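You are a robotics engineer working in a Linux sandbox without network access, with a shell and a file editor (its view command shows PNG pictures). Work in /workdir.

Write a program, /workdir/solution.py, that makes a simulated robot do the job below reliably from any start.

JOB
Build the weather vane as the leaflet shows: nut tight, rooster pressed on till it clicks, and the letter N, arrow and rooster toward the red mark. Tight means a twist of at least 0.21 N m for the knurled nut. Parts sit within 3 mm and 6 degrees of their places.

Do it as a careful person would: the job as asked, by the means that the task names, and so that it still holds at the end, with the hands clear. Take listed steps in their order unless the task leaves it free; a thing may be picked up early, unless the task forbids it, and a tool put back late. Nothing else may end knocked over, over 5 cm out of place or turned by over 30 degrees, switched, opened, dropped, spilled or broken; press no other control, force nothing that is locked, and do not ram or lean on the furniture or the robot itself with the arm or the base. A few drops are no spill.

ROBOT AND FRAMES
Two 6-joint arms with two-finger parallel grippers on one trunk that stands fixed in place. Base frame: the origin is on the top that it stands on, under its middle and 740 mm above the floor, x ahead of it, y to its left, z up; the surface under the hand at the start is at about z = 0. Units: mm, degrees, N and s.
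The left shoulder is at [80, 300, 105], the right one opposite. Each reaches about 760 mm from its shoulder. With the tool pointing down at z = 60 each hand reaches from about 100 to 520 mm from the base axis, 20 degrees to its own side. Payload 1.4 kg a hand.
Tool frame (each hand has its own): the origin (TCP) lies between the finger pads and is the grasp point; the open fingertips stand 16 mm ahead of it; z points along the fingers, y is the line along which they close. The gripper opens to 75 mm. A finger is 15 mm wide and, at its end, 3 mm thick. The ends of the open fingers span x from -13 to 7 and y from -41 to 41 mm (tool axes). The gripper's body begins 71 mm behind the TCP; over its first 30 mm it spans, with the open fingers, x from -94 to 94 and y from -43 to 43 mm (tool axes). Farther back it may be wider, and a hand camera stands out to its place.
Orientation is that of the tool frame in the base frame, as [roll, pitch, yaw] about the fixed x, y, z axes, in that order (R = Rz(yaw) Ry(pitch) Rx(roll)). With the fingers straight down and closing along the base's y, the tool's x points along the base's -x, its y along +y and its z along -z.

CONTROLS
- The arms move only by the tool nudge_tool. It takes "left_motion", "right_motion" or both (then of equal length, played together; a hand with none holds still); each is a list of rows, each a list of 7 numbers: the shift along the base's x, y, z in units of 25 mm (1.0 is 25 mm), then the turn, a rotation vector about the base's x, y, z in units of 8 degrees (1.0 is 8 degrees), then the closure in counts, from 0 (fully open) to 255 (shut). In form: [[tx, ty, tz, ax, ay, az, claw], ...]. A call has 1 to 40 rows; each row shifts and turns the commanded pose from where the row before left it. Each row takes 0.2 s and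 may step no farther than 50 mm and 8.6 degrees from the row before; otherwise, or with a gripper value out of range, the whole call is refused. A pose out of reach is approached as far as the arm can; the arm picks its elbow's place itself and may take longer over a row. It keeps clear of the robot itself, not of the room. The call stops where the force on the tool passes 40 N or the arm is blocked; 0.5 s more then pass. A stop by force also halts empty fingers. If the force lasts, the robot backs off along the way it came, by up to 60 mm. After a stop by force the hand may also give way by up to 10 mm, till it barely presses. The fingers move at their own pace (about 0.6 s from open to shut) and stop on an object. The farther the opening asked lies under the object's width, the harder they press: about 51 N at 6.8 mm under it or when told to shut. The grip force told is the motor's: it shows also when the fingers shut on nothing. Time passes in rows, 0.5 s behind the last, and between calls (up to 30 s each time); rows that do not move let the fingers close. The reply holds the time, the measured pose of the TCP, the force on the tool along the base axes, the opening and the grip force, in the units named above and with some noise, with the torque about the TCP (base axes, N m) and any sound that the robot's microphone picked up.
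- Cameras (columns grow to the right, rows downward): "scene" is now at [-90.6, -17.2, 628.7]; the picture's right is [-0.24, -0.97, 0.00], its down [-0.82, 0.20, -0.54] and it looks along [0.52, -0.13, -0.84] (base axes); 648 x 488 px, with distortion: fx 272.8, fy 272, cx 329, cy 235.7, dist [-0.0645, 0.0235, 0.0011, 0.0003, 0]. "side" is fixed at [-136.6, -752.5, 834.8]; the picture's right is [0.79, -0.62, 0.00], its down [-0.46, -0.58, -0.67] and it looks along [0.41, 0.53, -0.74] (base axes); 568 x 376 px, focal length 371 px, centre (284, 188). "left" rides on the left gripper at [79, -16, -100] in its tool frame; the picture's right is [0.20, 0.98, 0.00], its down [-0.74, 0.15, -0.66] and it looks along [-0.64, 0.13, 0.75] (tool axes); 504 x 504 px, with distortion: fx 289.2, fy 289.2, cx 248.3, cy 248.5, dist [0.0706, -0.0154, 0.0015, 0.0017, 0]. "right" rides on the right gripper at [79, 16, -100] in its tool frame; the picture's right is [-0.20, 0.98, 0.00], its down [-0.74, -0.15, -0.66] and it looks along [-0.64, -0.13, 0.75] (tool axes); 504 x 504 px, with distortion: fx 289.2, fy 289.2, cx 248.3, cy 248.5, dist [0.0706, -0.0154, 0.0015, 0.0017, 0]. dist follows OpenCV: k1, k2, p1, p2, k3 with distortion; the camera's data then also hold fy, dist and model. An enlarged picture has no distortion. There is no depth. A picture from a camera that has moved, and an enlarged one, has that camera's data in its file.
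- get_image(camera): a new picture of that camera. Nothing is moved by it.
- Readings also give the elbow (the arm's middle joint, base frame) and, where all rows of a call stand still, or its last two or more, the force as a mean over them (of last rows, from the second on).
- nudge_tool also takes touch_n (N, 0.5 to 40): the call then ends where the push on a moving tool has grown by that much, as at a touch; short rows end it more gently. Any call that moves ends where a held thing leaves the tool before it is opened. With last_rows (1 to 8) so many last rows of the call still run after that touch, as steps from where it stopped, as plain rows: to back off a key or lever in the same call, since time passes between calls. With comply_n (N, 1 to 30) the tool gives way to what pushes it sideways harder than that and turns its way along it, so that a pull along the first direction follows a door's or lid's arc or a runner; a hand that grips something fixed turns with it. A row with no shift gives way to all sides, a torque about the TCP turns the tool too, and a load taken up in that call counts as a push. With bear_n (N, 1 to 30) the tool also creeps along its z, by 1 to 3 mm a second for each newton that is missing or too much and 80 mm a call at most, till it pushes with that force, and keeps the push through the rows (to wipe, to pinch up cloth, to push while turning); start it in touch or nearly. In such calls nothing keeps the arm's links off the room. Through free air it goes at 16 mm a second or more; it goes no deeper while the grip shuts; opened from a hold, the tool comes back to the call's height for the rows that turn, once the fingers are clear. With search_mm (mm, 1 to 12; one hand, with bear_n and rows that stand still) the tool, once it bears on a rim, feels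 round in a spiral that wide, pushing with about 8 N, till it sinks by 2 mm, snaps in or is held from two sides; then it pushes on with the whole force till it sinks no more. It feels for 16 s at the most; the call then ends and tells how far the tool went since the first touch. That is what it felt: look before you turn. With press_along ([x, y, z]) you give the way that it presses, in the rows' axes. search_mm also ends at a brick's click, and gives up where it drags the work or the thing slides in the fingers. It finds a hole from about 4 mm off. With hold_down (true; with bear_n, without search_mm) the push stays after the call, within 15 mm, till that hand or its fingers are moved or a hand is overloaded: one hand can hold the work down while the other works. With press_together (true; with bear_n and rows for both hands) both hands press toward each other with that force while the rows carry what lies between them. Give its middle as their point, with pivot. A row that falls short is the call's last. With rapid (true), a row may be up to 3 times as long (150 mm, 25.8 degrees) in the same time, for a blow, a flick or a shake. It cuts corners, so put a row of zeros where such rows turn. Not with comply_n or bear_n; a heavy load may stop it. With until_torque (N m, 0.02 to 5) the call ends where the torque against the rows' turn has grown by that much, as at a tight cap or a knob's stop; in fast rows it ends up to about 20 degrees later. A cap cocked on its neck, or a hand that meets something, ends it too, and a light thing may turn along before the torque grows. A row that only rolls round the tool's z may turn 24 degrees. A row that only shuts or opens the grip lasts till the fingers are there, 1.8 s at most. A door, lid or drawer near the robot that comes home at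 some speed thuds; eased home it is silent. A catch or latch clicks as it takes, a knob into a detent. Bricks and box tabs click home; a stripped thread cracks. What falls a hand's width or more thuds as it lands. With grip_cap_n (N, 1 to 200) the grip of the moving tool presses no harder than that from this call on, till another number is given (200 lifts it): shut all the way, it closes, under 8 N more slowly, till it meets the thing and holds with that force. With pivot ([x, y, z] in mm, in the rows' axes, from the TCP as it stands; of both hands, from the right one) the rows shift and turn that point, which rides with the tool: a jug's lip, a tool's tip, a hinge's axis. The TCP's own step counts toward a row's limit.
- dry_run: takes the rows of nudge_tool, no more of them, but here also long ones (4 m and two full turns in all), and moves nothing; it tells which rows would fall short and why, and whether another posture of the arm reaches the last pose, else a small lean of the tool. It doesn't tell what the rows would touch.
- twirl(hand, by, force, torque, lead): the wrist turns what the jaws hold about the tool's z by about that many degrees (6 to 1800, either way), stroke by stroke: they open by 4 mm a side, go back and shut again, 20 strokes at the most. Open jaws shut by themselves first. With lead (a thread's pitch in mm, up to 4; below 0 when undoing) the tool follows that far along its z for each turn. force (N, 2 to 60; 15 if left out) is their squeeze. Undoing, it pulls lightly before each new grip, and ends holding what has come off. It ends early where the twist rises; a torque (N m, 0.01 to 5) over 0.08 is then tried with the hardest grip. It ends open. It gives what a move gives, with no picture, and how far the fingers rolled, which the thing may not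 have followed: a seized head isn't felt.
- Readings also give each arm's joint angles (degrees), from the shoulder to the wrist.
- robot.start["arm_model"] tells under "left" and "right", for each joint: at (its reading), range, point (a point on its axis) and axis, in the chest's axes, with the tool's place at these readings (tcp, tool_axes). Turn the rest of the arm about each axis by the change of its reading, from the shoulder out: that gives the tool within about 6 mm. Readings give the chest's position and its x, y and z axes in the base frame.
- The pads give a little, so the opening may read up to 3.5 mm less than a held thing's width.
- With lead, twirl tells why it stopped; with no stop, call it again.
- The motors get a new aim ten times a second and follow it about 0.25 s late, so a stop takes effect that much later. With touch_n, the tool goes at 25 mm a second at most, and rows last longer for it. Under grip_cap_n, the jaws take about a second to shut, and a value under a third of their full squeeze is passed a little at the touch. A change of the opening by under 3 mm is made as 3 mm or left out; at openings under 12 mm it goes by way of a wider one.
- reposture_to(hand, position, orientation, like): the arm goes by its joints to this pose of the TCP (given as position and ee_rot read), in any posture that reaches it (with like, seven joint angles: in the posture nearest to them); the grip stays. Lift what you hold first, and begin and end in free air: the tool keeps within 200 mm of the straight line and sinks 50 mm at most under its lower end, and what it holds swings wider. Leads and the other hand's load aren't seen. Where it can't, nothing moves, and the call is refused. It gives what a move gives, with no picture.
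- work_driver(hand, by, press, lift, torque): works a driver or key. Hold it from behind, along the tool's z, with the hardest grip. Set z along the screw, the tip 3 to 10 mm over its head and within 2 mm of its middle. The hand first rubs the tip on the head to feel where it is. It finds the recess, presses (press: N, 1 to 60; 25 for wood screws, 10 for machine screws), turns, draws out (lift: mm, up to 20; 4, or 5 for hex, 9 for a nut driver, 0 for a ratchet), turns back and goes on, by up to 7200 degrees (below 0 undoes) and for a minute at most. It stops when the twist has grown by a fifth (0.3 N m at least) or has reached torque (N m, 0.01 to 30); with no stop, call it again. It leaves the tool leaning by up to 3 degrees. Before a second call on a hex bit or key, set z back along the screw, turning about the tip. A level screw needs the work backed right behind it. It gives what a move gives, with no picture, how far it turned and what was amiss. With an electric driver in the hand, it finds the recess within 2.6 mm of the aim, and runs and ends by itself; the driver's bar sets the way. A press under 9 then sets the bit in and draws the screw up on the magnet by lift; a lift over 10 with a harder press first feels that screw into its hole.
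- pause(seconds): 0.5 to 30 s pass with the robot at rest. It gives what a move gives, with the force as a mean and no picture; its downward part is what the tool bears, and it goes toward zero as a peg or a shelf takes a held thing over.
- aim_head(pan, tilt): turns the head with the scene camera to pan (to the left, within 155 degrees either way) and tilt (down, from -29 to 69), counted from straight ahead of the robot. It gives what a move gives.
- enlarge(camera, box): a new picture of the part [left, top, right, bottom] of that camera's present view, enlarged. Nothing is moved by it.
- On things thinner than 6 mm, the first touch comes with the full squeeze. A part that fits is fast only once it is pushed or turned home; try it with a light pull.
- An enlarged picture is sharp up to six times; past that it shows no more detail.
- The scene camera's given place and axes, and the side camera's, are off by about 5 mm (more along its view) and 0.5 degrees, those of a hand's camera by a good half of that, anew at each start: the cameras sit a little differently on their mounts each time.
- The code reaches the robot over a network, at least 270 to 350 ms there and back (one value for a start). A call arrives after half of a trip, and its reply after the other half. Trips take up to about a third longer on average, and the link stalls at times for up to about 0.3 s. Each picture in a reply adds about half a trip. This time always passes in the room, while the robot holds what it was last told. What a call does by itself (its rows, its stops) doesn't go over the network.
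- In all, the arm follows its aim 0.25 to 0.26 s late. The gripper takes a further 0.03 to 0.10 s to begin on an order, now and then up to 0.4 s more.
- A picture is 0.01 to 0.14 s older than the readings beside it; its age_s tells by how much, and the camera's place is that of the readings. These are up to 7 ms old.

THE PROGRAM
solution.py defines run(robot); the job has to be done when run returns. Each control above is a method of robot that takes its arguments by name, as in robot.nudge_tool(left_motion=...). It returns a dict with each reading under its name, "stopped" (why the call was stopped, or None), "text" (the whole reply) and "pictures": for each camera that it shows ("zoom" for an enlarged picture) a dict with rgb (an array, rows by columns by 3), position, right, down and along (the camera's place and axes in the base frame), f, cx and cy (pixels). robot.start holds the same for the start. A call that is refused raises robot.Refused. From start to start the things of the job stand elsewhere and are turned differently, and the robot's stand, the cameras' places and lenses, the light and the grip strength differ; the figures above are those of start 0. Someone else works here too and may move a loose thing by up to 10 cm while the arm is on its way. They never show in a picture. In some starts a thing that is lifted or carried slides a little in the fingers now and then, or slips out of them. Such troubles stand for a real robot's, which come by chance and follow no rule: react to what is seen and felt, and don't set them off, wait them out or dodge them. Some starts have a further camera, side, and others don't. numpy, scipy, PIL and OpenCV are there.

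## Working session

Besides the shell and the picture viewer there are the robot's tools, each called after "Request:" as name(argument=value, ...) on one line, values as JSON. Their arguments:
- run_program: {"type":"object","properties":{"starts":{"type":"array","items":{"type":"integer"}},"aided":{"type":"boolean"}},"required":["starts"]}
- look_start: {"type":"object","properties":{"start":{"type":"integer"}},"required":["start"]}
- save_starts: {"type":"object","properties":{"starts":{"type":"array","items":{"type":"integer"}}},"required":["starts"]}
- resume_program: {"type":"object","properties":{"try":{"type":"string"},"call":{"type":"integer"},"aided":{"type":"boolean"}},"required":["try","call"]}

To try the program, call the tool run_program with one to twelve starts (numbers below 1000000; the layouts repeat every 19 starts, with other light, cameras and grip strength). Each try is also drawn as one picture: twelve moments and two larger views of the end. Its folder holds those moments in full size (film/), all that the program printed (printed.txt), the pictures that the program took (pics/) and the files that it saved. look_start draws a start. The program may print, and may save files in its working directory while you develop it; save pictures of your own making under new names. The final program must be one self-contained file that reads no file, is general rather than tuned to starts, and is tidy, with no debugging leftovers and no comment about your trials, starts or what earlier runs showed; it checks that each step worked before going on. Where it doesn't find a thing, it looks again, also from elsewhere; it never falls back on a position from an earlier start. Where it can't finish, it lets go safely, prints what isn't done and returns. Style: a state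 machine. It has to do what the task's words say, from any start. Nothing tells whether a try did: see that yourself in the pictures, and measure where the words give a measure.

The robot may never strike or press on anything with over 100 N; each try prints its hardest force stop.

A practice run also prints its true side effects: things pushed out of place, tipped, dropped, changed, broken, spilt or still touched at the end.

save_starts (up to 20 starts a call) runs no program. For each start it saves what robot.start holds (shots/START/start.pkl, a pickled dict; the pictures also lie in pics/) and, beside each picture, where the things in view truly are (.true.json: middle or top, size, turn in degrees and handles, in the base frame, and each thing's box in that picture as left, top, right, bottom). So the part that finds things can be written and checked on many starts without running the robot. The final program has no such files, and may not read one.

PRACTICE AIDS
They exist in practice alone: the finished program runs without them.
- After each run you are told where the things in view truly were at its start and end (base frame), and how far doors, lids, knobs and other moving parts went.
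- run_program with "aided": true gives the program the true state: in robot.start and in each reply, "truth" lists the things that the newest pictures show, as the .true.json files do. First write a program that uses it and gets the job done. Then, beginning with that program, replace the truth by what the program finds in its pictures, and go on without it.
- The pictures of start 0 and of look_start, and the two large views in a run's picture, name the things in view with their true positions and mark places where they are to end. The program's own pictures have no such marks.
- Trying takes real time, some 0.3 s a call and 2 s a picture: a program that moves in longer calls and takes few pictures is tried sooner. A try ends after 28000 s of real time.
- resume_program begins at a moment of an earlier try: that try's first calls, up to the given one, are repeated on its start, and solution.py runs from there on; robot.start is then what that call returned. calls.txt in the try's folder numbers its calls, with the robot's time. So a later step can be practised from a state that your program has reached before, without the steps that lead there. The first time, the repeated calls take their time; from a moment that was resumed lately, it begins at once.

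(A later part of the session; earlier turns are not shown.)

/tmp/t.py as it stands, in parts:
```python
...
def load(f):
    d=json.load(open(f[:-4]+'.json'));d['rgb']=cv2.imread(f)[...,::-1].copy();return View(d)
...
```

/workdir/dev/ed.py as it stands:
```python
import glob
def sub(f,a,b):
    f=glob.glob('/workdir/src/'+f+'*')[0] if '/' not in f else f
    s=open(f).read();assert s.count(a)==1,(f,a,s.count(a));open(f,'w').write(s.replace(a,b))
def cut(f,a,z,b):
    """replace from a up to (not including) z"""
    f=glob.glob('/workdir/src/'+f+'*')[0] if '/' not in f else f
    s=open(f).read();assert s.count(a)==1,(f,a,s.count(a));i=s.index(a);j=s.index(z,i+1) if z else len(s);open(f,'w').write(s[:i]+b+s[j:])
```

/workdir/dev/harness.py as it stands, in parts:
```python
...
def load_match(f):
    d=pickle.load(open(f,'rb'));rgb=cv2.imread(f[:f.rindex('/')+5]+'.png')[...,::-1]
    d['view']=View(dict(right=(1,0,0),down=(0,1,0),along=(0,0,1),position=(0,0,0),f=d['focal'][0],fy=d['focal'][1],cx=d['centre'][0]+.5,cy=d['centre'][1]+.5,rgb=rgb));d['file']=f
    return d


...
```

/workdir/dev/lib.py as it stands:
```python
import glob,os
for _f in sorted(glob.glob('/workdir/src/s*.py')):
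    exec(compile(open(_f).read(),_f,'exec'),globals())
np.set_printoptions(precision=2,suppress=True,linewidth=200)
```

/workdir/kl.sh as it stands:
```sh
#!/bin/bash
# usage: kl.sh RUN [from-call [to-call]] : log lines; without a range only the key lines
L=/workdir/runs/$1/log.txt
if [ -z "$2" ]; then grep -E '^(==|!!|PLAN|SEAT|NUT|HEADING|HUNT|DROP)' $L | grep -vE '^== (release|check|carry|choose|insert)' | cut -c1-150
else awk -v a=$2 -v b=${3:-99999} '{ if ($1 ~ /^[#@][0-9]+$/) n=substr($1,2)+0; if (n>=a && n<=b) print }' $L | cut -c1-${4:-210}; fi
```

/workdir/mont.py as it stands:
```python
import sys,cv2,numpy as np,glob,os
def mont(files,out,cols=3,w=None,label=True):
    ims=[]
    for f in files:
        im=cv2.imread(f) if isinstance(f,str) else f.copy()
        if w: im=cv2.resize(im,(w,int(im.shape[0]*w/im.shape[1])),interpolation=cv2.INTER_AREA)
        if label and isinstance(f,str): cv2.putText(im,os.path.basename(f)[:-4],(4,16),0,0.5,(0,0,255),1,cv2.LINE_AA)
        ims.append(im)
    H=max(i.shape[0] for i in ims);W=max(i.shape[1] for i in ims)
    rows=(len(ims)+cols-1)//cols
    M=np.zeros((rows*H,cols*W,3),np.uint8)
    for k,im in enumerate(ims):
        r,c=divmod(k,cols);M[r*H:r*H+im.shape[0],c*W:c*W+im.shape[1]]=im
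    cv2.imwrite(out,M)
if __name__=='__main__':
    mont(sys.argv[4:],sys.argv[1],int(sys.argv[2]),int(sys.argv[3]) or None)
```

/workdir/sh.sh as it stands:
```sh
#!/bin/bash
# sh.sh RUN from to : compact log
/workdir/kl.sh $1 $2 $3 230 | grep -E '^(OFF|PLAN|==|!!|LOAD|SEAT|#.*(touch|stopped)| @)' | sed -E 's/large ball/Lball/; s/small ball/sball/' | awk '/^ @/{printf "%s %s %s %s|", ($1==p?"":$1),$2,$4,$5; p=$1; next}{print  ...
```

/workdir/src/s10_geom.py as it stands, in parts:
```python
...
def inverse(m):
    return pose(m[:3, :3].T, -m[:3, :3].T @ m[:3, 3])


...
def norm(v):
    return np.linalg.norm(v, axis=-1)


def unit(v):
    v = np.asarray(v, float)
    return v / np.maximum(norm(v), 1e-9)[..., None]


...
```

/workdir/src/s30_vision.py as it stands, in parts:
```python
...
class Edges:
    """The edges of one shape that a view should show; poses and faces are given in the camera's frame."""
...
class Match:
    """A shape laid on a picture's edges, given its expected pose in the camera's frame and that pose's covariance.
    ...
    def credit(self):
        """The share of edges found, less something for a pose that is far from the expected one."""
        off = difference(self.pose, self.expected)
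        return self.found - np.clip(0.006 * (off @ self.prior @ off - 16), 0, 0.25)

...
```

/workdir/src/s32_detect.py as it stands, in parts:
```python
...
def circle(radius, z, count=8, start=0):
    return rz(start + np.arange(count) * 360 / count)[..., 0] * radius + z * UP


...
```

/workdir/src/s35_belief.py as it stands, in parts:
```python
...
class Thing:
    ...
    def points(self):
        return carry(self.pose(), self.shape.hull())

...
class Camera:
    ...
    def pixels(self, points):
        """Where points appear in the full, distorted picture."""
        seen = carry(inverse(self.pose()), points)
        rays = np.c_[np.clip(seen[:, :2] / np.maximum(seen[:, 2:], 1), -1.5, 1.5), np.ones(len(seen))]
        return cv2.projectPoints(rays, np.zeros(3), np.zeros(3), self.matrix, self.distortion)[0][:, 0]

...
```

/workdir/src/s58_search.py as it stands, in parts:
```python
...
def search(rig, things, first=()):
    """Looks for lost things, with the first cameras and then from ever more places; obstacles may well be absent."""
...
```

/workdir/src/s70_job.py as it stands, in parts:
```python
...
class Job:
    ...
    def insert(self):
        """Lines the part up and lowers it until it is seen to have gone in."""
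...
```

View /workdir/v/a.png

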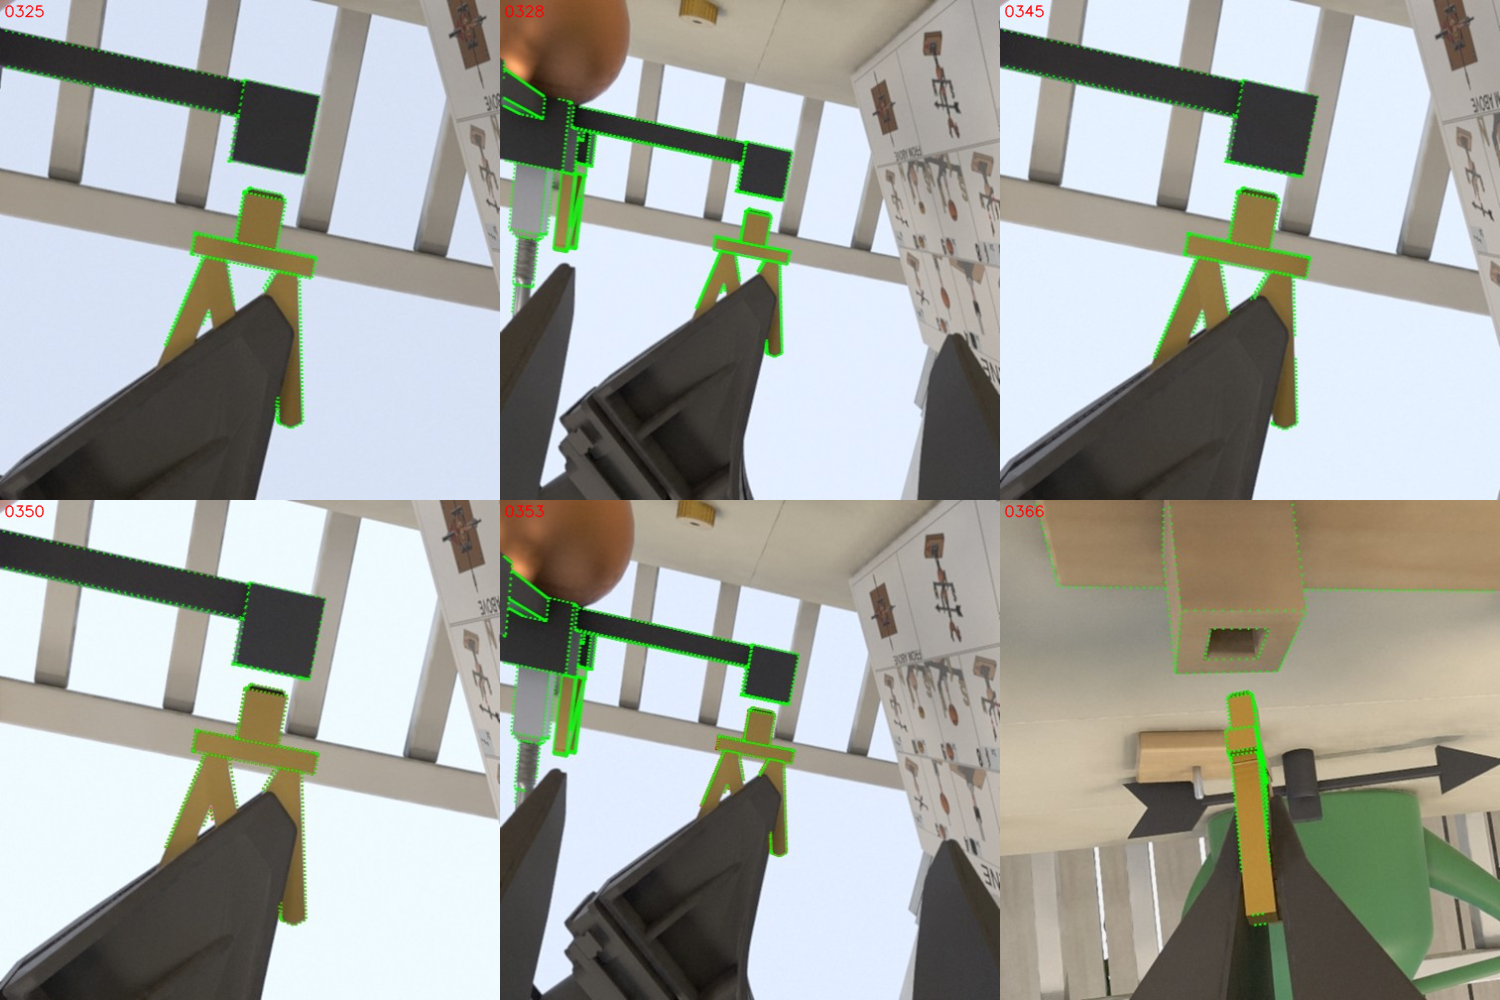

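```bash
cd /workdir && sed -n 1,200p dev/harness.py | grep -n "def load_match" -A25; ls runs/047_start130/m | sed -n '/^035[0-3]/p'; sed -n '/^class Shape/,/^def /p' src/s20_shape.py
```

```text
55:def load_match(f):
56-    d=pickle.load(open(f,'rb'));rgb=cv2.imread(f[:f.rindex('/')+5]+'.png')[...,::-1]
57-    d['view']=View(dict(right=(1,0,0),down=(0,1,0),along=(0,0,1),position=(0,0,0),f=d['focal'][0],fy=d['focal'][1],cx=d['centre'][0]+.5,cy=d['centre'][1]+.5,rgb=rgb));d['file']=f
58-    return d
59-
60-
61-STATES='wake survey choose find offer_arrow pick shove carry put_down set_down insert click release check tighten point finish recover give_up inspect_all hand_over'.split()
62-def _wrap(name):
63-    f=getattr(lib.Job,name)
64-    @functools.wraps(f)
65-    def g(self):
66-        r=self.rig.robot;part=self.todo[0].name if self.todo else '-'
67-        LOG('== %s %s call %d t%.0f real%.0f'%(name,part,r.n,r.last['t'] if r.last else 0,time.time()-T0))
68-        if name in('choose','tighten','point','recover','insert','finish'):
69-            self.rig.robot=None;pickle.dump((self,name,r.n),open('ck_%04d_%s_%s.pkl'%(r.n,name,part.replace(' ','')),'wb'));self.rig.robot=r
70-        try: nxt=f(self)
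71-        except Exception as e:
72-            LOG('!! TROUBLE',name,part,'call',r.n,repr(e))
73-            if part in 'NSWE' and ('nowhere' in repr(e) or self.tries>12) and not any(a.load for a in self.rig.arms.values()):
74-                LOG('!! SKIP',part);print('SKIP',part);return self.next_step
75-            if 'nowhere' in repr(e) or self.tries>12: raise RuntimeError('abort: '+repr(e))
76-            raise
77-        hs=lambda:' '.join('%s %.1f'%(n,heading(inverse(self.rig.things['base'].pose())@self.rig.things[n].pose())) for n in('mast','cross','arrow') if self.rig.things[n].bearers()[0].name=='base')
78-        if name=='check': LOG('SEAT',part,difference(self.rig.things[part].relative(),self.leg.berth.seat),hs())
79-        if name in('tighten','finish'): LOG('SEAT --',hs(),'base',self.rig.things['base'].pose()[:3,3].round(1),'%.1f'%heading(self.rig.things['base'].pose()))
80-        return nxt
0350.png
0350_W.pkl
0350_cross.pkl
0351.png
0351_cross.pkl
0351_mast.pkl
0353.png
0353_N.pkl
0353_W.pkl
0353_cross.pkl
0353_mast.pkl
class Shape:
    """A thing's edges, to be matched in pictures, its faces, which hide edges, and solids that enclose it."""

    def __init__(self, step=1.5, round=False):
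        self.step, self.round = step, round
        self.sharp = np.zeros((0, 13))   # point, tangent, both faces' normals, colour
        self.smooth = np.zeros((0, 10))  # point on an axis, axis, radius, normal (radial, axial), colour
        self.faces = np.zeros((0, 3, 3))
        self.sphere = None
        self.solids = []

    def _sharp(self, frame, colour, points, *directions):
        rot = frame[:3, :3].T
        columns = [carry(frame, points)] + [np.broadcast_to(d, points.shape) @ rot for d in directions]
        self.sharp = np.vstack([self.sharp, np.c_[np.hstack(columns), np.full(len(points), colour)]])

    def _fractions(self, length):
        count = max(1, int(round(length / self.step)))
        return ((np.arange(count) + 0.5) / count)[:, None]

    def edge(self, a, b, one, other, colour, frame=np.eye(4)):
        a, b = np.asarray(a, float), np.asarray(b, float)
        self._sharp(frame, colour, a + (b - a) * self._fractions(norm(b - a)), unit(b - a), one, other)
        return self

    def mark(self, outline, z, colour, frame=np.eye(4)):
        """An outline on a face: paint, or the rim of a hole."""
        for a, b in zip(outline, np.roll(outline, -1, 0)):
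            self.edge((*a, z), (*b, z), UP, UP, colour, frame)
        return self

    def loft(self, sections, colour, frame=np.eye(4)):
        """A body through level sections, each an (outline, z), listed from below; the outlines run anticlockwise."""
        rings = np.array([np.c_[outline, np.full(len(outline), z)] for outline, z in sections], float)
        ahead = np.roll(rings, -1, 1)
        walls = unit(np.cross(ahead[1:] - rings[:-1], rings[1:] - ahead[:-1]))
        ends = np.tile(UP, (1, rings.shape[1], 1))
        normals = np.concatenate([-ends, walls, ends])
        for k, n in np.ndindex(rings.shape[:2]):
            if normals[k, n] @ normals[k + 1, n] < 0.85:
                self.edge(rings[k, n], ahead[k, n], normals[k, n], normals[k + 1, n], colour, frame)
            if k and normals[k, n] @ normals[k, n - 1] < 0.85:
                self.edge(rings[k - 1, n], rings[k, n], normals[k, n], normals[k, n - 1], colour, frame)
        low, high = rings.min((0, 1)), rings.max((0, 1))
        self.solids.append(Solid(frame @ shift(*(low + high) / 2), *(high - low)))
        ears = np.array(triangulate(rings[0, :, :2]))
        faces = [np.stack(corners, 2).reshape(-1, 3, 3) for corners in
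                 ((rings[:-1], ahead[:-1], ahead[1:]), (rings[:-1], ahead[1:], rings[1:]))]
        self.faces = np.vstack([self.faces, carry(frame, np.vstack(faces + [rings[-1][ears], rings[0][ears[:, ::-1]]]))])
        return self

    def prism(self, outline, low, high, colour, frame=np.eye(4)):
        outline = np.asarray(outline, float)
        if cv2.contourArea(outline.astype(np.float32), True) < 0:
            outline = outline[::-1]
        return self.loft([(outline, low), (outline, high)], colour, frame)

    def box(self, length, width, low, high, colour, x=0.0, y=0.0, frame=np.eye(4)):
        return self.prism(rectangle(length, width, x, y), low, high, colour, frame)

    def ring(self, radius, z, colour, frame=np.eye(4), one=(0, 1), other=(0, 1)):
        """A circular edge between two faces with the given (radial, axial) normals."""
        out = rz(360 * self._fractions(2 * np.pi * radius)[:, 0])[..., 0]
        self._sharp(frame, colour, out * radius + z * UP, np.cross(UP, out),
                    out * one[0] + UP * one[1], out * other[0] + UP * other[1])
        return self

    def bore(self, radius, height, colour):
        return self.ring(radius, 0, colour, one=(0, -1), other=(0, -1)).ring(radius, height, colour)

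    def lathe(self, profile, colour, frame=np.eye(4), hides=True):
        """A turned body; profile lists (radius, z) from below."""
        profile = np.array([(0, profile[0][1]), *profile, (0, profile[-1][1])], float)
        normals = unit(np.diff(profile, axis=0)[:, ::-1] * (1, -1))
        for k in range(1, len(profile) - 1):
            if normals[k - 1] @ normals[k] < 0.85 and profile[k, 0] > 1:
                self.ring(*profile[k], colour, frame, normals[k - 1], normals[k])
        for a, b, normal in zip(profile, profile[1:], normals):
            if normal[0] > 0.05:
                r, z = (a + (b - a) * self._fractions(norm(b - a))).T
                rest = np.tile([*normal, colour], (len(r), 1))
                rows = np.c_[carry(frame, z[:, None] * UP), np.tile(frame[:3, 2], (len(r), 1)), r, rest]
                self.smooth = np.vstack([self.smooth, rows])
        return self._turned_faces(profile, frame) if hides else self

    def _turned_faces(self, profile, frame):
        self.solids.append(post(2 * profile[:, 0].max(), profile[0, 1], profile[-1, 1]).at(frame))
        spokes = rz(np.linspace(0, 360, 13))[..., 0]
        grid = spokes * profile[:, None, :1] + UP * profile[:, None, 1:]
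        a, b, c, d = grid[:-1, :-1], grid[:-1, 1:], grid[1:, 1:], grid[1:, :-1]
        faces = np.vstack([np.stack(corners, 2).reshape(-1, 3, 3) for corners in ((a, b, c), (a, c, d))])
        self.faces = np.vstack([self.faces, carry(frame, faces)])
        return self

    def ball(self, radius, height, colour):
        """A sphere with flat top and bottom."""
        self.sphere = radius, height / 2, colour
        angles = np.linspace(-1, 1, 6) * np.arcsin(height / 2 / radius)
        normals = np.c_[np.cos(angles), np.sin(angles)]
        profile = normals * radius + (0, height / 2)
        self.ring(*profile[0], colour, one=normals[0], other=(0, -1)).ring(*profile[-1], colour, one=normals[-1])
        return self._turned_faces(np.vstack([(0, 0), profile, (0, height)]), np.eye(4))

    def add(self, other, frame):
        self._sharp(frame, other.sharp[:, 12], *(other.sharp[:, k:k + 3] for k in (0, 3, 6, 9)))
        smooth = np.c_[carry(frame, other.smooth[:, :3]), other.smooth[:, 3:6] @ frame[:3, :3].T, other.smooth[:, 6:]]
        self.smooth = np.vstack([self.smooth, smooth])
        self.faces = np.vstack([self.faces, carry(frame, other.faces)])
        self.solids += [solid.at(frame) for solid in other.solids]
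        return self

    def hull(self, spacing=6):
        """Sparse points that span the shape."""
        points = self.sharp[:, :3]
        if self.sphere:
            points = np.vstack([points, self.faces.reshape(-1, 3)])
        points = np.vstack([points, self.smooth[:, :3]])
        return points[np.unique(np.round(points / spacing), axis=0, return_index=True)[1]]

    def outline_from(self, eye):
        """Edge points that face the eye, the normals of their planes of sight, colours, and which lie on the outline."""
        point, tangent, one, other = (self.sharp[:, k:k + 3] for k in (0, 3, 6, 9))
        sight = unit(eye - point)
        facing = np.c_[dot(one, sight), dot(other, sight)]
        keep = facing.max(1) > 0.02
        normal = unit(np.cross(tangent, sight))
        normal *= np.where(dot(normal, one + other) < 0, -1, 1)[:, None]
        found = [(point[keep], normal[keep], self.sharp[keep, 12], facing.min(1)[keep] <= 0.02)]
        centre, axis = self.smooth[:, :3], self.smooth[:, 3:6]
        radius, radial, axial, colour = self.smooth[:, 6:].T
        height = dot(eye - centre, axis)
        across = eye - centre - height[:, None] * axis
        cosine = (radial * radius - axial * height) / (radial * norm(across) + 1e-9)
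        keep = np.abs(cosine) < 1
        for sign in (1, -1):
            sine = sign * np.sqrt(np.maximum(1 - cosine ** 2, 0))
            out = unit(across) * cosine[:, None] + np.cross(axis, unit(across)) * sine[:, None]
            found.append(((centre + out * radius[:, None])[keep], (out * radial[:, None] + axis * axial[:, None])[keep],
                          colour[keep], np.ones(keep.sum(), bool)))
        if self.sphere:
            radius, middle, colour = self.sphere
            sight, cosine = unit(eye - middle * UP), min(radius / norm(eye - middle * UP), 1)
            circle = rz(360 * self._fractions(2 * np.pi * radius)[:, 0])[..., 0][:, :2] @ np.linalg.svd(sight[None])[2][1:]
            normal = sight * cosine + circle * np.sqrt(1 - cosine ** 2)
            normal = normal[np.abs(normal[:, 2]) * radius < middle]
            found.append((normal * radius + middle * UP, normal, np.full(len(normal), colour), np.ones(len(normal), bool)))
        return [np.concatenate(column) for column in zip(*found)]


def hidden(points, faces, slack=0.8):
```

```bash
cd /workdir && cat > dev/w1.py <<'EOF'
import sys; sys.path.insert(0,'/workdir/dev')
from harness import *
f=sys.argv[1]
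d=load_match(f); print({k:(v if np.size(v)<3 else np.shape(v)) for k,v in d.items() if k not in('view',)})
name=f.split('_')[-1][:-4]
m=Match(d['view'],SHAPES[name],d['expected'],d['covariance'],d['faces'])
print(m.found,m.count,m.credit())
e=Edges(d['view'],SHAPES[name],m.pose,d['faces']); e.search(max(3,1.2*e.scale))
close=np.abs(e.offsets)<max(1.2,0.4*e.scale); ok=(e.strength*close).max(1)>0.25
print('scale',e.scale,'outer',e.outer.sum(),ok[e.outer].mean(),'inner',(~e.outer).sum(),ok[~e.outer].mean())
lo=e.pixels.min(0).astype(int)-15; hi=e.pixels.max(0).astype(int)+15; lo=np.maximum(lo,0)
im=cv2.resize(d['view'].rgb[lo[1]:hi[1],lo[0]:hi[0]][...,::-1],None,fx=4,fy=4,interpolation=cv2.INTER_CUBIC)
for p,o,k in zip(e.pixels,e.outer,ok):
    cv2.circle(im,tuple(((p-lo+.5)*4).astype(int)),3 if o else 2,((0,200,0) if k else (0,0,255)) if o else ((255,200,0) if k else (255,0,255)),-1)
cv2.imwrite('/workdir/v/a.png',im)
EOF
python3 dev/w1.py runs/047_start130/m/0350_W.pkl
```

```text
{'focal': array([1128.7, 1128.7]), 'centre': array([262.9, 525.5]), 'name': 'W', 'expected': (4, 4), 'covariance': (6, 6), 'faces': (2118, 3, 3), 'pose': (4, 4), 'found': 0.6224869694713328, 'file': 'runs/047_start130/m/0350_W.pkl'}
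0.6224869694713328 354 0.6224869694713328
scale 4.1425798960721165 outer 232 0.6163793103448276 inner 121 0.6859504132231405
```

View /workdir/v/a.png

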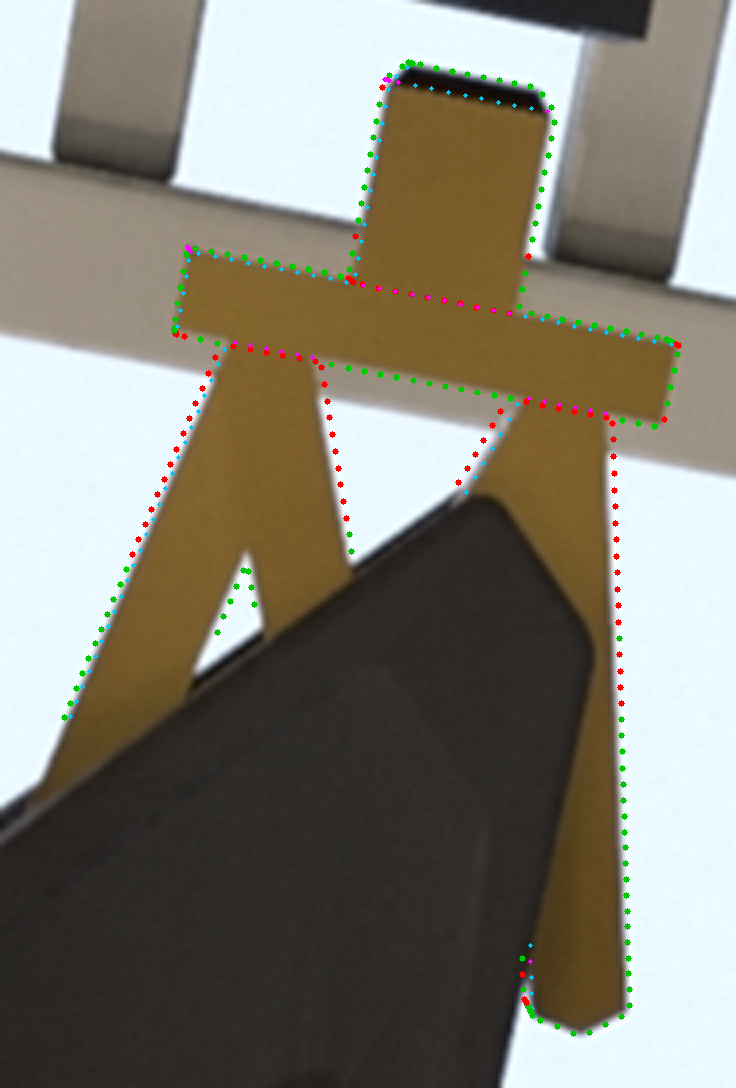

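```bash
cd /workdir && cat src/s25_parts.py | sed -n 1,128p
```

```text
# ---------------------------------------------------------------- the kit, the room and the hand

def outline(text):
    return np.array(text.split(), float).reshape(-1, 2)


LETTER_OUTLINES = {
    "S": outline("""-14.5 13.7 -14.5 10.3 -7 4.7 8.4 4.5 15.2 11.8 11.8 22.7 -5.8 29.1 -7 32.9 -3.1 36.5 4.1 36.5 10.5 32.4
        13.6 33.6 14.2 36.9 6.6 42.4 -6 42.5 -13.6 35.4 -10.3 24.1 6.7 18.2 8.4 13.7 4.8 10 -4.1 10.1 -11.1 15.1"""),
    "N": outline("""-15 5.7 -12 4.3 -9 5.7 -9 30.3 9.6 5.5 12 4.3 15 5.7 15 40.9 12 42.3 9 40.9 9 16.3 -9.6 41.1
        -12 42.3 -15 40.9"""),
    "W": outline("""-11.8 4.7 -6.2 4.7 0 21.7 6.2 4.7 11.8 4.7 20.2 40.6 17.5 42.6 14.2 41.9 8.4 17.4 2.8 32.4 -2.8 32.4
        -8.4 17.4 -14.2 41.9 -17.5 42.6 -20.2 40.6"""),
    "E": outline("""-13.2 7.6 -11.7 6.1 13.4 6.1 14.8 9.1 13.4 12.1 -7.2 12.1 -7.2 21.6 9.2 21.6 10.5 24.6 9.2 27.6 -7.2 27.6
        -7.2 37.1 13.4 37.1 14.8 40.1 13.4 43.1 -11.7 43.1 -13.2 41.6""")}
ROOSTER_BODY = outline("""-5.6 23.1 10.2 23.1 25.3 33.1 31.3 48.1 30.5 49.2 33.3 79.6 42.7 81.2 32.1 85.5 28.5 90.3
    20.5 89.2 9.6 56.3 -10.4 53.9 -20.8 76.6 -29.2 84.5 -36.4 75.9 -35.2 56 -22.4 39 -19.5 32.2""")
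ROOSTER_TAIL = outline("""-20.7 76.3 -34.9 93.5 -49.7 90.7 -59.5 76.9 -57.4 73.4 -53.4 72.4 -44.8 83.9 -37.6 84.4
    -31.2 76.3 -34.4 75.1 -41.8 79.3 -44.3 78.7 -54.9 68.2 -58.5 53.6 -55.2 50.8 -51.3 51.2 -47.6 64.4 -41.8 70.2
    -33.4 64.5 -33.1 61.5 -41.6 63.3 -43.2 62 -50.2 51.5 -50.3 38.5 -46.5 36.8 -42.5 38.4 -42.4 49 -38.5 54.7
    -28.8 51.7""")
ROOSTER_COMB = outline("18.5 86.4 15.5 96.3 22.1 91.8 23.4 100.4 28.2 89.7 33 97.4 32.3 86.5")
ROOSTER_LEG = outline("-5.4 22.4 -6.7 15.3 -4.9 4.1 -0.8 4 -2.8 15 -1 23.7")
ROOSTER_WATTLE = outline("30.6 70.8 34.1 68.1 37.4 73.3 32.3 78")
RED_MARK = outline("41 20.2 41 -20.2 81.8 0")
SHEET = pose(rx(62))
SLOTS = {"mast": shift(80, 45, 43.3), "rooster": shift(-50, 45, 26), "S": shift(-90, -45, 26), "N": shift(-30, -45, 26),
         "W": shift(30, -45, 26), "E": shift(90, -45, 26)}


def square(side):
    return rectangle(side, side)


def tenon(shape, length, width, depth, chamfer, colour):
    return shape.loft([(rectangle(length - 2 * chamfer, width - 2 * chamfer), -depth),
                       (rectangle(length, width), chamfer - depth), (rectangle(length, width), 0)], colour)


def base_shape():
    shape = Shape(2).box(169.4, 129.5, 0, 14, WOOD).box(69.6, 69.6, 14, 19, BLACK).box(25.6, 25.6, 19, 55.5, BLACK)
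    for x, y in square(2):
        shape.lathe([(4.2, 14), (4.2, 15.4)], STEEL, shift(72.5 * x, 52.3 * y), False)
        shape.lathe([(4.5, 19), (4.5, 20.2)], STEEL, shift(26.2 * x, 26.2 * y), False)
    return shape.mark(square(15.6), 55.5, BLACK).mark(RED_MARK, 14, RED)


def holder_shape():
    shape = Shape(2).box(249.4, 149.8, 0, 8, WOOD)
    for name, slot in SLOTS.items():
        length, width = {"mast": (29, 29), "rooster": (32, 24)}.get(name, (28, 24))
        shape.box(length, width, 8, slot[2, 3], WOOD, *slot[:2, 3])
    return shape.mark(square(14.3), 0, WOOD, SLOTS["mast"])


def mast_shape():
    shape = tenon(Shape(1.5), 11.6, 11.6, 32.2, 2, STEEL).lathe([(14, 0), (14, 5.2)], STEEL)
    shape.loft([(square(11.5), 5.2), (square(11.5), 126), (square(8.2), 128.3)], STEEL)
    return shape.lathe([(3.75, 128.3), (3.75, 146.6)], STEEL).lathe([(3.05, 146.6), (3.05, 173.7), (1.45, 176)], STEEL)


def cross_shape():
    shape = Shape(1.5).box(24.8, 24.8, 0, 24, BLACK).mark(square(13.3), 24, BLACK)
    for turn in (pose(rz(angle)) for angle in range(0, 360, 90)):
        shape.box(64, 7.7, 0.3, 7.6, BLACK, 44.4, frame=turn).box(17.6, 13.6, 0, 18, BLACK, 85.2, frame=turn)
        shape.mark(rectangle(14.8, 10.8, 85.2), 18, BLACK, turn)
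    return shape


def letter_shape(name):
    shape = tenon(Shape(1), 10, 6, 13, 1.2, BRASS).box(29.8, 6.6, 0, 4.9, BRASS)
    return shape.prism(LETTER_OUTLINES[name], -2.95, 2.95, BRASS, UPRIGHT)


def arrow_shape():
    shape = Shape(1.5).lathe([(10.85, 0), (10.85, 31.8)], BLACK).box(21.8, 13.6, 31.8, 46, BLACK)
    for ends in ((-64.8, -10.4), (10.4, 92.6)):
        shape.lathe([(3.8, x) for x in ends], BLACK, pose(ry(90), 24 * UP))
    shape.mark(rectangle(16.5, 8.3), 46, BLACK).prism(outline("92.6 8.2 135.5 24.1 92.6 40"), -3.7, 3.7, BLACK, UPRIGHT)
    tail = outline("-64.8 27.5 -77.8 43 -122 43 -106 24.1 -122 5.2 -77.8 5.2 -64.8 20.7")
    return shape.prism(tail, -2, 2, BLACK, UPRIGHT)


def rooster_shape():
    shape = tenon(Shape(1.5), 14, 6, 12, 1.2, COPPER).box(25.9, 7.2, 0, 4, COPPER)
    for plate, half, colour in ((ROOSTER_BODY, 3.95, COPPER), (ROOSTER_TAIL, 2.45, COPPER), (ROOSTER_LEG, 2.45, COPPER),
                                (ROOSTER_LEG + (10, 0), 2.45, COPPER), (ROOSTER_COMB, 1.85, RED), (ROOSTER_WATTLE, 1.85, RED)):
        shape.prism(plate, -half, half, colour, UPRIGHT)
    return shape


def finger_shape(gap):
    """The blades of both fingers, in the tool frame."""
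    shape = Shape(1.5)
    for side in (1, -1):
        sections = []
        for z, near, far, back, thick in ((-46, 10.9, -47.5, 4, 26), (-20.2, 8.1, -31.7, 10, 5.7), (15, 4.7, -6.4, 5.9, 2.5)):
            corners = np.array([(far, 0), (near, 0), (back, thick), (far + 1, thick)]) + (0, gap / 2)
            sections.append(((corners * (1, side))[::side], z))
        shape.loft(sections, BLACK)
    shape.sharp = shape.sharp[shape.sharp[:, 2] > -35]
    return shape


def hand_faces(hand, gap):
    """A slightly generous hull of the hand and its camera, which hides things from other cameras."""
    shape = Shape(100).box(108, 92, -105, -66, BLACK, -42).box(72, 72, -215, -105, BLACK, -44)
    shape.box(34, 34, -118, -84, BLACK, 79, 16 * SIDE[hand]).box(80, 22, -140, -112, BLACK, 28, 8 * SIDE[hand])
    for side in (1, -1):
        sections = (108, 28, -42, 13, -66), (62, 27, -19, 13, -45), (43, 7, -12, 3, -19), (15, 4, -1, 1.6, 16)
        shape.loft([(rectangle(length, width, x, side * (gap / 2 + y)), z) for length, width, x, y, z in sections], BLACK)
    return shape.faces


ARM_FACES = (Shape(100).box(95, 95, -60, 310, BLACK).faces, Shape(100).box(95, 85, -45, 280, BLACK, -48).faces,
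             Shape(100).box(125, 75, -110, 20, BLACK, 30).faces)
SHAPES = {
    "base": base_shape(), "holder": holder_shape(), "mast": mast_shape(), "cross": cross_shape(),
    "sleeve": Shape(1, True).lathe([(14, 0), (14, 25)], BLACK).bore(9.3, 25, BLACK),
    "large ball": Shape(1, True).ball(28, 50.2, COPPER).bore(9.25, 50.2, COPPER),
    "small ball": Shape(1, True).ball(20, 31.8, COPPER).bore(9.15, 31.8, COPPER),
    "nut": Shape(1, True).lathe([(15.35, 0), (15.35, 14)], BRASS).bore(4.2, 14, BRASS),
    "arrow": arrow_shape(), "rooster": rooster_shape(), **{name: letter_shape(name) for name in LETTER_OUTLINES},
    "can": Shape(50).box(250, 160, 0, 205, GREEN, 20).box(270, 40, 0, 305, GREEN, 20).box(220, 50, 20, 305, GREEN, -205),
    "leaflet": Shape(50).box(430, 305, -20, 5, WOOD, 0, 148, SHEET),
    "stand": Shape(2).box(70, 60, 0, 10, WOOD).lathe([(3, 10), (3, 32)], STEEL)}
```

```bash
cd /workdir && cat > dev/w2.py <<'EOF'
import sys,glob; sys.path.insert(0,'/workdir/dev')
from harness import *
for name in 'WNES':
    O=LETTER_OUTLINES[name]; A=O; B=np.roll(O,-1,0)
    rows=[[] for _ in O]; st=[]; n=0
    for f in sorted(glob.glob('runs/047_*/m/*_%s.pkl'%name)):
        d=pickle.load(open(f,'rb'))
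        if d['found']<0.6: continue
        eye=inverse(d['pose'])[:3,3]; s=unit(eye-(0,0,20))
        if abs(s[1])<0.6 or d['focal'][0]/norm(eye)<2.5: continue
        d=load_match(f)
        e=Edges(d['view'],SHAPES[name],d['pose'],d['faces'],most=5000)
        if len(e.points)<50: continue
        e.search(max(3,1.2*e.scale))
        k=e.strength.argmax(1); miss=e.offsets[np.arange(len(k)),k]/e.scale; good=(e.strength.max(1)>0.4)&e.outer&(np.abs(np.abs(e.points[:,1])-2.95)<0.01)&(e.points[:,2]>5.2)
        if good.sum()<20: continue
        med=np.median(miss[(e.strength.max(1)>0.4)&e.outer]); st.append(med); n+=1
        for p,m in zip(e.points[good][:,[0,2]],miss[good]):
            t=np.clip(dot(p-A,B-A)/dot(B-A,B-A),0,1); dist=norm(A+(B-A)*t[:,None]-p); j=dist.argmin()
            rows[j].append((t[j],m-med))
    print(name,'pictures',n,'stout %.2f +- %.2f'%(np.mean(st),np.std(st)))
    for j,r in enumerate(rows):
        if len(r)>40:
            r=np.array(r); lo=r[r[:,0]<0.35,1]; hi=r[r[:,0]>0.65,1]
            print('  ',A[j],B[j],len(r),'start %.2f end %.2f'%(np.median(lo) if len(lo) else np.nan,np.median(hi) if len(hi) else np.nan))
EOF
python3 dev/w2.py 2>&1 | tail -80
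```

```text
W pictures 94 stout -0.16 +- 0.08
   [-6.2  4.7] [ 0.  21.7] 671 start -0.25 end 0.05
   [ 0.  21.7] [6.2 4.7] 612 start -0.07 end -0.35
   [11.8  4.7] [20.2 40.6] 2699 start -0.12 end 0.03
   [20.2 40.6] [17.5 42.6] 194 start 0.07 end 0.08
   [17.5 42.6] [14.2 41.9] 109 start 0.07 end 0.10
   [14.2 41.9] [ 8.4 17.4] 447 start -0.02 end -0.05
   [ 8.4 17.4] [ 2.8 32.4] 227 start -0.16 end -0.32
   [ 2.8 32.4] [-2.8 32.4] 60 start -0.04 end 0.04
   [-2.8 32.4] [-8.4 17.4] 277 start -0.29 end -0.17
   [-8.4 17.4] [-14.2  41.9] 545 start 0.05 end -0.01
   [-17.5  42.6] [-20.2  40.6] 71 start 0.04 end -0.00
   [-20.2  40.6] [-11.8   4.7] 2472 start 0.06 end -0.10
N pictures 129 stout -0.03 +- 0.04
   [-15.    5.7] [-12.    4.3] 43 start 0.13 end nan
   [-12.    4.3] [-9.   5.7] 91 start nan end 0.19
   [-9.   5.7] [-9.  30.3] 2138 start 0.05 end 0.02
   [-9.  30.3] [9.6 5.5] 2522 start -0.04 end 0.11
   [9.6 5.5] [12.   4.3] 67 start 0.24 end nan
   [15.   5.7] [15.  40.9] 2105 start -0.02 end -0.03
   [15.  40.9] [12.  42.3] 118 start 0.17 end 0.09
   [12.  42.3] [ 9.  40.9] 201 start 0.16 end 0.20
   [ 9.  40.9] [ 9.  16.3] 1864 start 0.01 end 0.00
   [ 9.  16.3] [-9.6 41.1] 2219 start -0.08 end 0.09
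   [-9.6 41.1] [-12.   42.3] 168 start 0.47 end -0.60
   [-12.   42.3] [-15.   40.9] 186 start 0.15 end 0.11
   [-15.   40.9] [-15.    5.7] 2301 start -0.00 end -0.04
E pictures 187 stout 0.02 +- 0.05
   [-13.2   7.6] [-11.7   6.1] 192 start -0.34 end -0.39
   [-11.7   6.1] [13.4  6.1] 2904 start 0.16 end 0.18
   [13.4  6.1] [14.8  9.1] 347 start -0.05 end -0.08
   [14.8  9.1] [13.4 12.1] 313 start -0.10 end -0.07
   [13.4 12.1] [-7.2 12.1] 1783 start 0.01 end 0.00
   [-7.2 12.1] [-7.2 21.6] 780 start 0.08 end 0.07
   [-7.2 21.6] [ 9.2 21.6] 1591 start -0.00 end -0.01
   [ 9.2 21.6] [10.5 24.6] 335 start 0.03 end 0.08
   [10.5 24.6] [ 9.2 27.6] 374 start 0.12 end 0.06
   [ 9.2 27.6] [-7.2 27.6] 1748 start -0.01 end -0.00
   [-7.2 27.6] [-7.2 37.1] 1048 start 0.05 end 0.04
   [-7.2 37.1] [13.4 37.1] 2869 start 0.00 end -0.01
   [13.4 37.1] [14.8 40.1] 267 start -0.09 end -0.13
   [14.8 40.1] [13.4 43.1] 273 start -0.17 end -0.12
   [13.4 43.1] [-11.7  43.1] 3042 start 0.00 end 0.03
   [-11.7  43.1] [-13.2  41.6] 83 start -0.35 end -0.29
   [-13.2  41.6] [-13.2   7.6] 2006 start -0.01 end -0.08
S pictures 100 stout -0.08 +- 0.05
   [-14.5  13.7] [-14.5  10.3] 191 start -0.34 end 0.07
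   [-14.5  10.3] [-7.   4.7] 650 start 0.05 end 0.08
   [8.4 4.5] [15.2 11.8] 774 start -0.17 end -0.01
   [15.2 11.8] [11.8 22.7] 859 start 0.24 end -0.04
   [11.8 22.7] [-5.8 29.1] 1054 start 0.15 end -0.01
   [-5.8 29.1] [-7.  32.9] 142 start -0.24 end -0.10
   [-7.  32.9] [-3.1 36.5] 257 start -0.02 end -0.15
   [-3.1 36.5] [ 4.1 36.5] 372 start -0.01 end 0.04
   [ 4.1 36.5] [10.5 32.4] 430 start -0.08 end 0.04
   [10.5 32.4] [13.6 33.6] 173 start 0.14 end -0.21
   [13.6 33.6] [14.2 36.9] 147 start -0.10 end -0.09
   [14.2 36.9] [ 6.6 42.4] 494 start 0.08 end -0.06
   [ 6.6 42.4] [-6.  42.5] 688 start 0.10 end 0.10
   [-6.  42.5] [-13.6  35.4] 587 start -0.11 end -0.24
   [-13.6  35.4] [-10.3  24.1] 676 start 0.57 end 0.71
   [-10.3  24.1] [ 6.7 18.2] 999 start -0.04 end -0.07
   [ 6.7 18.2] [ 8.4 13.7] 288 start -0.05 end -0.00
   [ 8.4 13.7] [ 4.8 10. ] 302 start -0.05 end 0.01
   [ 4.8 10. ] [-4.1 10.1] 583 start -0.00 end -0.00
   [-4.1 10.1] [-11.1  15.1] 651 start 0.11 end 0.14
   [-11.1  15.1] [-14.5  13.7] 249 start 0.10 end -0.22
```

```bash
cd /workdir && cat > /tmp/e.py <<'EOF'
import sys; sys.path.insert(0,'/workdir/dev')
from ed import *
sub('s25', '''"""-11.8 4.7 -6.2 4.7 0 21.7 6.2 4.7 11.8 4.7 20.2 40.6 17.5 42.6 14.2 41.9 8.4 17.4 2.8 32.4 -2.8 32.4
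        -8.4 17.4 -14.2 41.9 -17.5 42.6 -20.2 40.6"""''', '''"""-11.5 4.7 -6.8 4.7 0 21.8 6.8 4.7 11.5 4.7 20.1 40.6 17.5 42.5 14.3 41.8 8.4 16.8 2.3 32.3 -2.3 32.3
        -8.4 16.8 -14.3 41.8 -17.5 42.5 -20.1 40.6"""''')
sub('s25', '-13.6 35.4 -10.3 24.1', '-13.6 35 -13.3 31 -10.6 24.3')
EOF
python3 /tmp/e.py; for k in 0325 0328 0350 0353 0366; do python3 dev/w1.py runs/047_start130/m/${k}_W.pkl | tail -2; done; python3 dev/w2.py 2>&1 | awk '/^W/,/^N/;/^S/,0' | cut -c1-80
```

```text
0.7876841707593503 334 0.7876841707593503
scale 4.117148854005464 outer 235 0.7914893617021277 inner 99 0.7575757575757576
0.7624656458578719 303 0.7624656458578719
scale 2.5376775675710617 outer 233 0.7639484978540773 inner 44 0.6590909090909091
0.8094882330967502 344 0.8094882330967502
scale 4.136880847691323 outer 236 0.8347457627118644 inner 108 0.7222222222222222
0.7326696165191743 344 0.7326696165191743
scale 2.546872284081742 outer 239 0.7364016736401674 inner 104 0.6634615384615384
0.7585502807554876 268 0.7585502807554876
scale 4.387997484504516 outer 163 0.7239263803680982 inner 103 0.8932038834951457
W pictures 94 stout -0.04 +- 0.07
   [-6.8  4.7] [ 0.  21.8] 665 start 0.09 end 0.03
   [ 0.  21.8] [6.8 4.7] 616 start -0.12 end -0.01
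   [11.5  4.7] [20.1 40.6] 2671 start 0.01 end 0.03
   [20.1 40.6] [17.5 42.5] 194 start 0.02 end 0.03
   [17.5 42.5] [14.3 41.8] 111 start 0.06 end 0.10
   [14.3 41.8] [ 8.4 16.8] 481 start -0.07 end 0.01
   [ 8.4 16.8] [ 2.3 32.3] 242 start -0.02 end -0.01
   [ 2.3 32.3] [-2.3 32.3] 64 start -0.01 end 0.07
   [-2.3 32.3] [-8.4 16.8] 297 start 0.00 end -0.07
   [-8.4 16.8] [-14.3  41.8] 578 start 0.05 end -0.04
   [-17.5  42.5] [-20.1  40.6] 71 start 0.05 end -0.01
   [-20.1  40.6] [-11.5   4.7] 2459 start 0.08 end 0.03
N pictures 129 stout -0.03 +- 0.04
S pictures 100 stout -0.08 +- 0.05
   [-14.5  13.7] [-14.5  10.3] 191 start -0.34 end 0.08
   [-14.5  10.3] [-7.   4.7] 650 start 0.05 end 0.07
   [8.4 4.5] [15.2 11.8] 774 start -0.18 end -0.01
   [15.2 11.8] [11.8 22.7] 859 start 0.23 end -0.05
   [11.8 22.7] [-5.8 29.1] 1054 start 0.14 end -0.02
   [-5.8 29.1] [-7.  32.9] 142 start -0.25 end -0.10
   [-7.  32.9] [-3.1 36.5] 257 start -0.03 end -0.16
   [-3.1 36.5] [ 4.1 36.5] 372 start -0.02 end 0.03
   [ 4.1 36.5] [10.5 32.4] 430 start -0.09 end 0.03
   [10.5 32.4] [13.6 33.6] 173 start 0.13 end -0.22
   [13.6 33.6] [14.2 36.9] 147 start -0.10 end -0.10
   [14.2 36.9] [ 6.6 42.4] 494 start 0.07 end -0.07
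   [ 6.6 42.4] [-6.  42.5] 688 start 0.09 end 0.09
   [-6.  42.5] [-13.6  35. ] 669 start -0.05 end -0.04
   [-13.6  35. ] [-13.3  31. ] 254 start 0.10 end -0.21
   [-13.3  31. ] [-10.6  24.3] 433 start -0.18 end 0.31
   [-10.6  24.3] [ 6.7 18.2] 997 start 0.03 end -0.06
   [ 6.7 18.2] [ 8.4 13.7] 288 start -0.06 end -0.01
   [ 8.4 13.7] [ 4.8 10. ] 302 start -0.05 end 0.01
   [ 4.8 10. ] [-4.1 10.1] 583 start -0.01 end -0.01
   [-4.1 10.1] [-11.1  15.1] 651 start 0.11 end 0.14
   [-11.1  15.1] [-14.5  13.7] 249 start 0.10 end -0.21
```

```bash
cd /workdir && ./sh.sh 047_start154 612 636 | cut -c1-240; echo; ./sh.sh 045_start122 598 620 | cut -c1-240
```

```text
@614 base 0.76 n22| cross 0.79 n374| Lball 0.85 n48| sball 0.90 n91| nut 0.72 n144| arrow 0.77 n665| arrow 0.76 n665|@619 cross 0.79 n339| sleeve 0.85 n13| Lball 0.84 n97| sball 0.88 n92| nut 0.72 n144| arrow 0.84 n639|
== pick rooster call 619 t1294 real2634
PLAN rooster left tilt 48 w 8 cost 1.1 turn 0 skew 0 -> arrow final [391. -4. 251.]
@623 holder 0.93 n236| rooster 0.68 n453| rooster 0.82 n299|
!! TROUBLE pick rooster call 623 Trouble('the rooster is not where it was')
== recover rooster call 623 t1306 real2649
== choose rooster call 625 t1309 real2653
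== find rooster call 625 t1309 real2653
@627 holder 0.36 n658|@630 holder 0.68 n395|@636 holder 0.81 n174| rooster 0.72 n460| rooster 0.73 n459|
== choose rooster call 636 t1333 real2693
== offer_arrow rooster call 636 t1333 real2693
== pick rooster call 636 t1333 real2696

#598 t1336.8 l n9 d[ 0.1 -1.4 -32. 0. -0. -0.1] c255 {'touch_n': 15} -> p[391.9, -94.4, 252.5] F[1.3, -1.5, 2.5] M[0.04, 0.03, 0.0] gap21.1/58 
@599 base 0.83 n124| cross 0.82 n222| sleeve 0.92 n13| Lball 0.91 n96| sball 0.92 n91| nut 0.67 n139| arrow 0.95 n246|@600 cross 0.80 n405| sball 0.82 n87| nut 0.84 n142| arrow 0.81 n331|
OFF arrow [-0.31 1.31 -0.38 0.24 -0.23 0.2 ] grip [ 0.02 0.13 -0.17 0.23 0.17 0.11]
== release arrow call 600 t1337 real2627
== check arrow call 603 t1344 real2643
@604 base 0.83 n47| cross 0.81 n251| Lball 0.90 n61| sball 0.96 n90| nut 0.76 n145| arrow 0.91 n299|
SEAT arrow [ 0.04 0.14 0.06 -0.37 -0.11 -44.99] mast -1.6 cross -0.2 arrow -46.6
== choose arrow call 604 t1344 real2645
== choose rooster call 604 t1344 real2645
== offer_arrow rooster call 604 t1344 real2645
== pick rooster call 604 t1344 real2645
PLAN rooster right tilt 50 w 8 cost 0.3 turn 0 skew 0 -> arrow final [ 390. -104. 252.]
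@608 holder 0.75 n270| holder 0.76 n269| rooster 0.43 n449| rooster 0.53 n449|
!! TROUBLE pick rooster call 608 Trouble('the rooster is not where it was')
== recover rooster call 608 t1362 real2670
== choose rooster call 610 t1366 real2674
== find rooster call 610 t1366 real2674
@614 holder 0.70 n500|@618 holder 0.77 n187| holder 0.73 n187| rooster 0.78 n471| rooster 0.78 n471|
== choose rooster call 618 t1376 real2692
== offer_arrow rooster call 618 t1376 real2692
== pick rooster call 618 t1376 real2696
PLAN rooster right tilt 50 w 8 cost 2.4 turn 0 skew 0 -> arrow final [ 390. -104. 252.]
@620 holder 0.81 n274| rooster 0.74 n473| rooster 0.74 n473|
```

```bash
cd /workdir && ls runs/045_start122/ runs/045_start122/m 2>/dev/null | head -8; python3 dev/w1.py runs/047_start154/m/0623_rooster.pkl; cp v/a.png v/b.png; python3 dev/w1.py runs/047_start154/m/0636_rooster.pkl;  cp v/a.png v/c.png; python3 mont.py v/a.png 3 600 runs/047_start154/ov/0623.jpg v/b.png v/c.png; sed -n '/^def look(/,/^def /p' src/s58_search.py
```

```text
runs/045_start122/:
calls.txt
ck_0052_choose_mast.pkl
ck_0068_insert_mast.pkl
ck_0081_choose_mast.pkl
ck_0081_choose_sleeve.pkl
ck_0095_insert_sleeve.pkl
ck_0116_choose_largeball.pkl
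{'focal': array([707.8, 707.8]), 'centre': array([278.8, 368.1]), 'name': 'rooster', 'expected': (4, 4), 'covariance': (6, 6), 'faces': (1996, 3, 3), 'pose': (4, 4), 'found': 0.8232104121475053, 'file': 'runs/047_start154/m/0623_rooster.pkl'}
0.8232104121475053 299 0.8232104121475053
scale 3.5261356150253373 outer 263 0.6958174904942965 inner 190 0.6526315789473685
{'focal': array([918.7, 918.7]), 'centre': array([256.2, 554.8]), 'name': 'rooster', 'expected': (4, 4), 'covariance': (6, 6), 'faces': (1996, 3, 3), 'pose': (4, 4), 'found': 0.7257175993041461, 'file': 'runs/047_start154/m/0636_rooster.pkl'}
0.7257175993041461 459 0.7257175993041461
scale 3.1749617875825122 outer 302 0.7516556291390728 inner 163 0.5766871165644172
def look(rig, camera, doubts, around=None, margin=8, least=0.55):
    """One enlarged picture of some things, each with its doubt; returns those that were seen."""
    view = rig.picture(camera, np.vstack([thing.points() for thing in doubts]) if around is None else around, margin)
    return [thing for thing, doubt in doubts.items() if rig.observe(camera, view, thing, doubt, least)]


def facing(camera, point, yaw, tilt, distance, roll=0):
```

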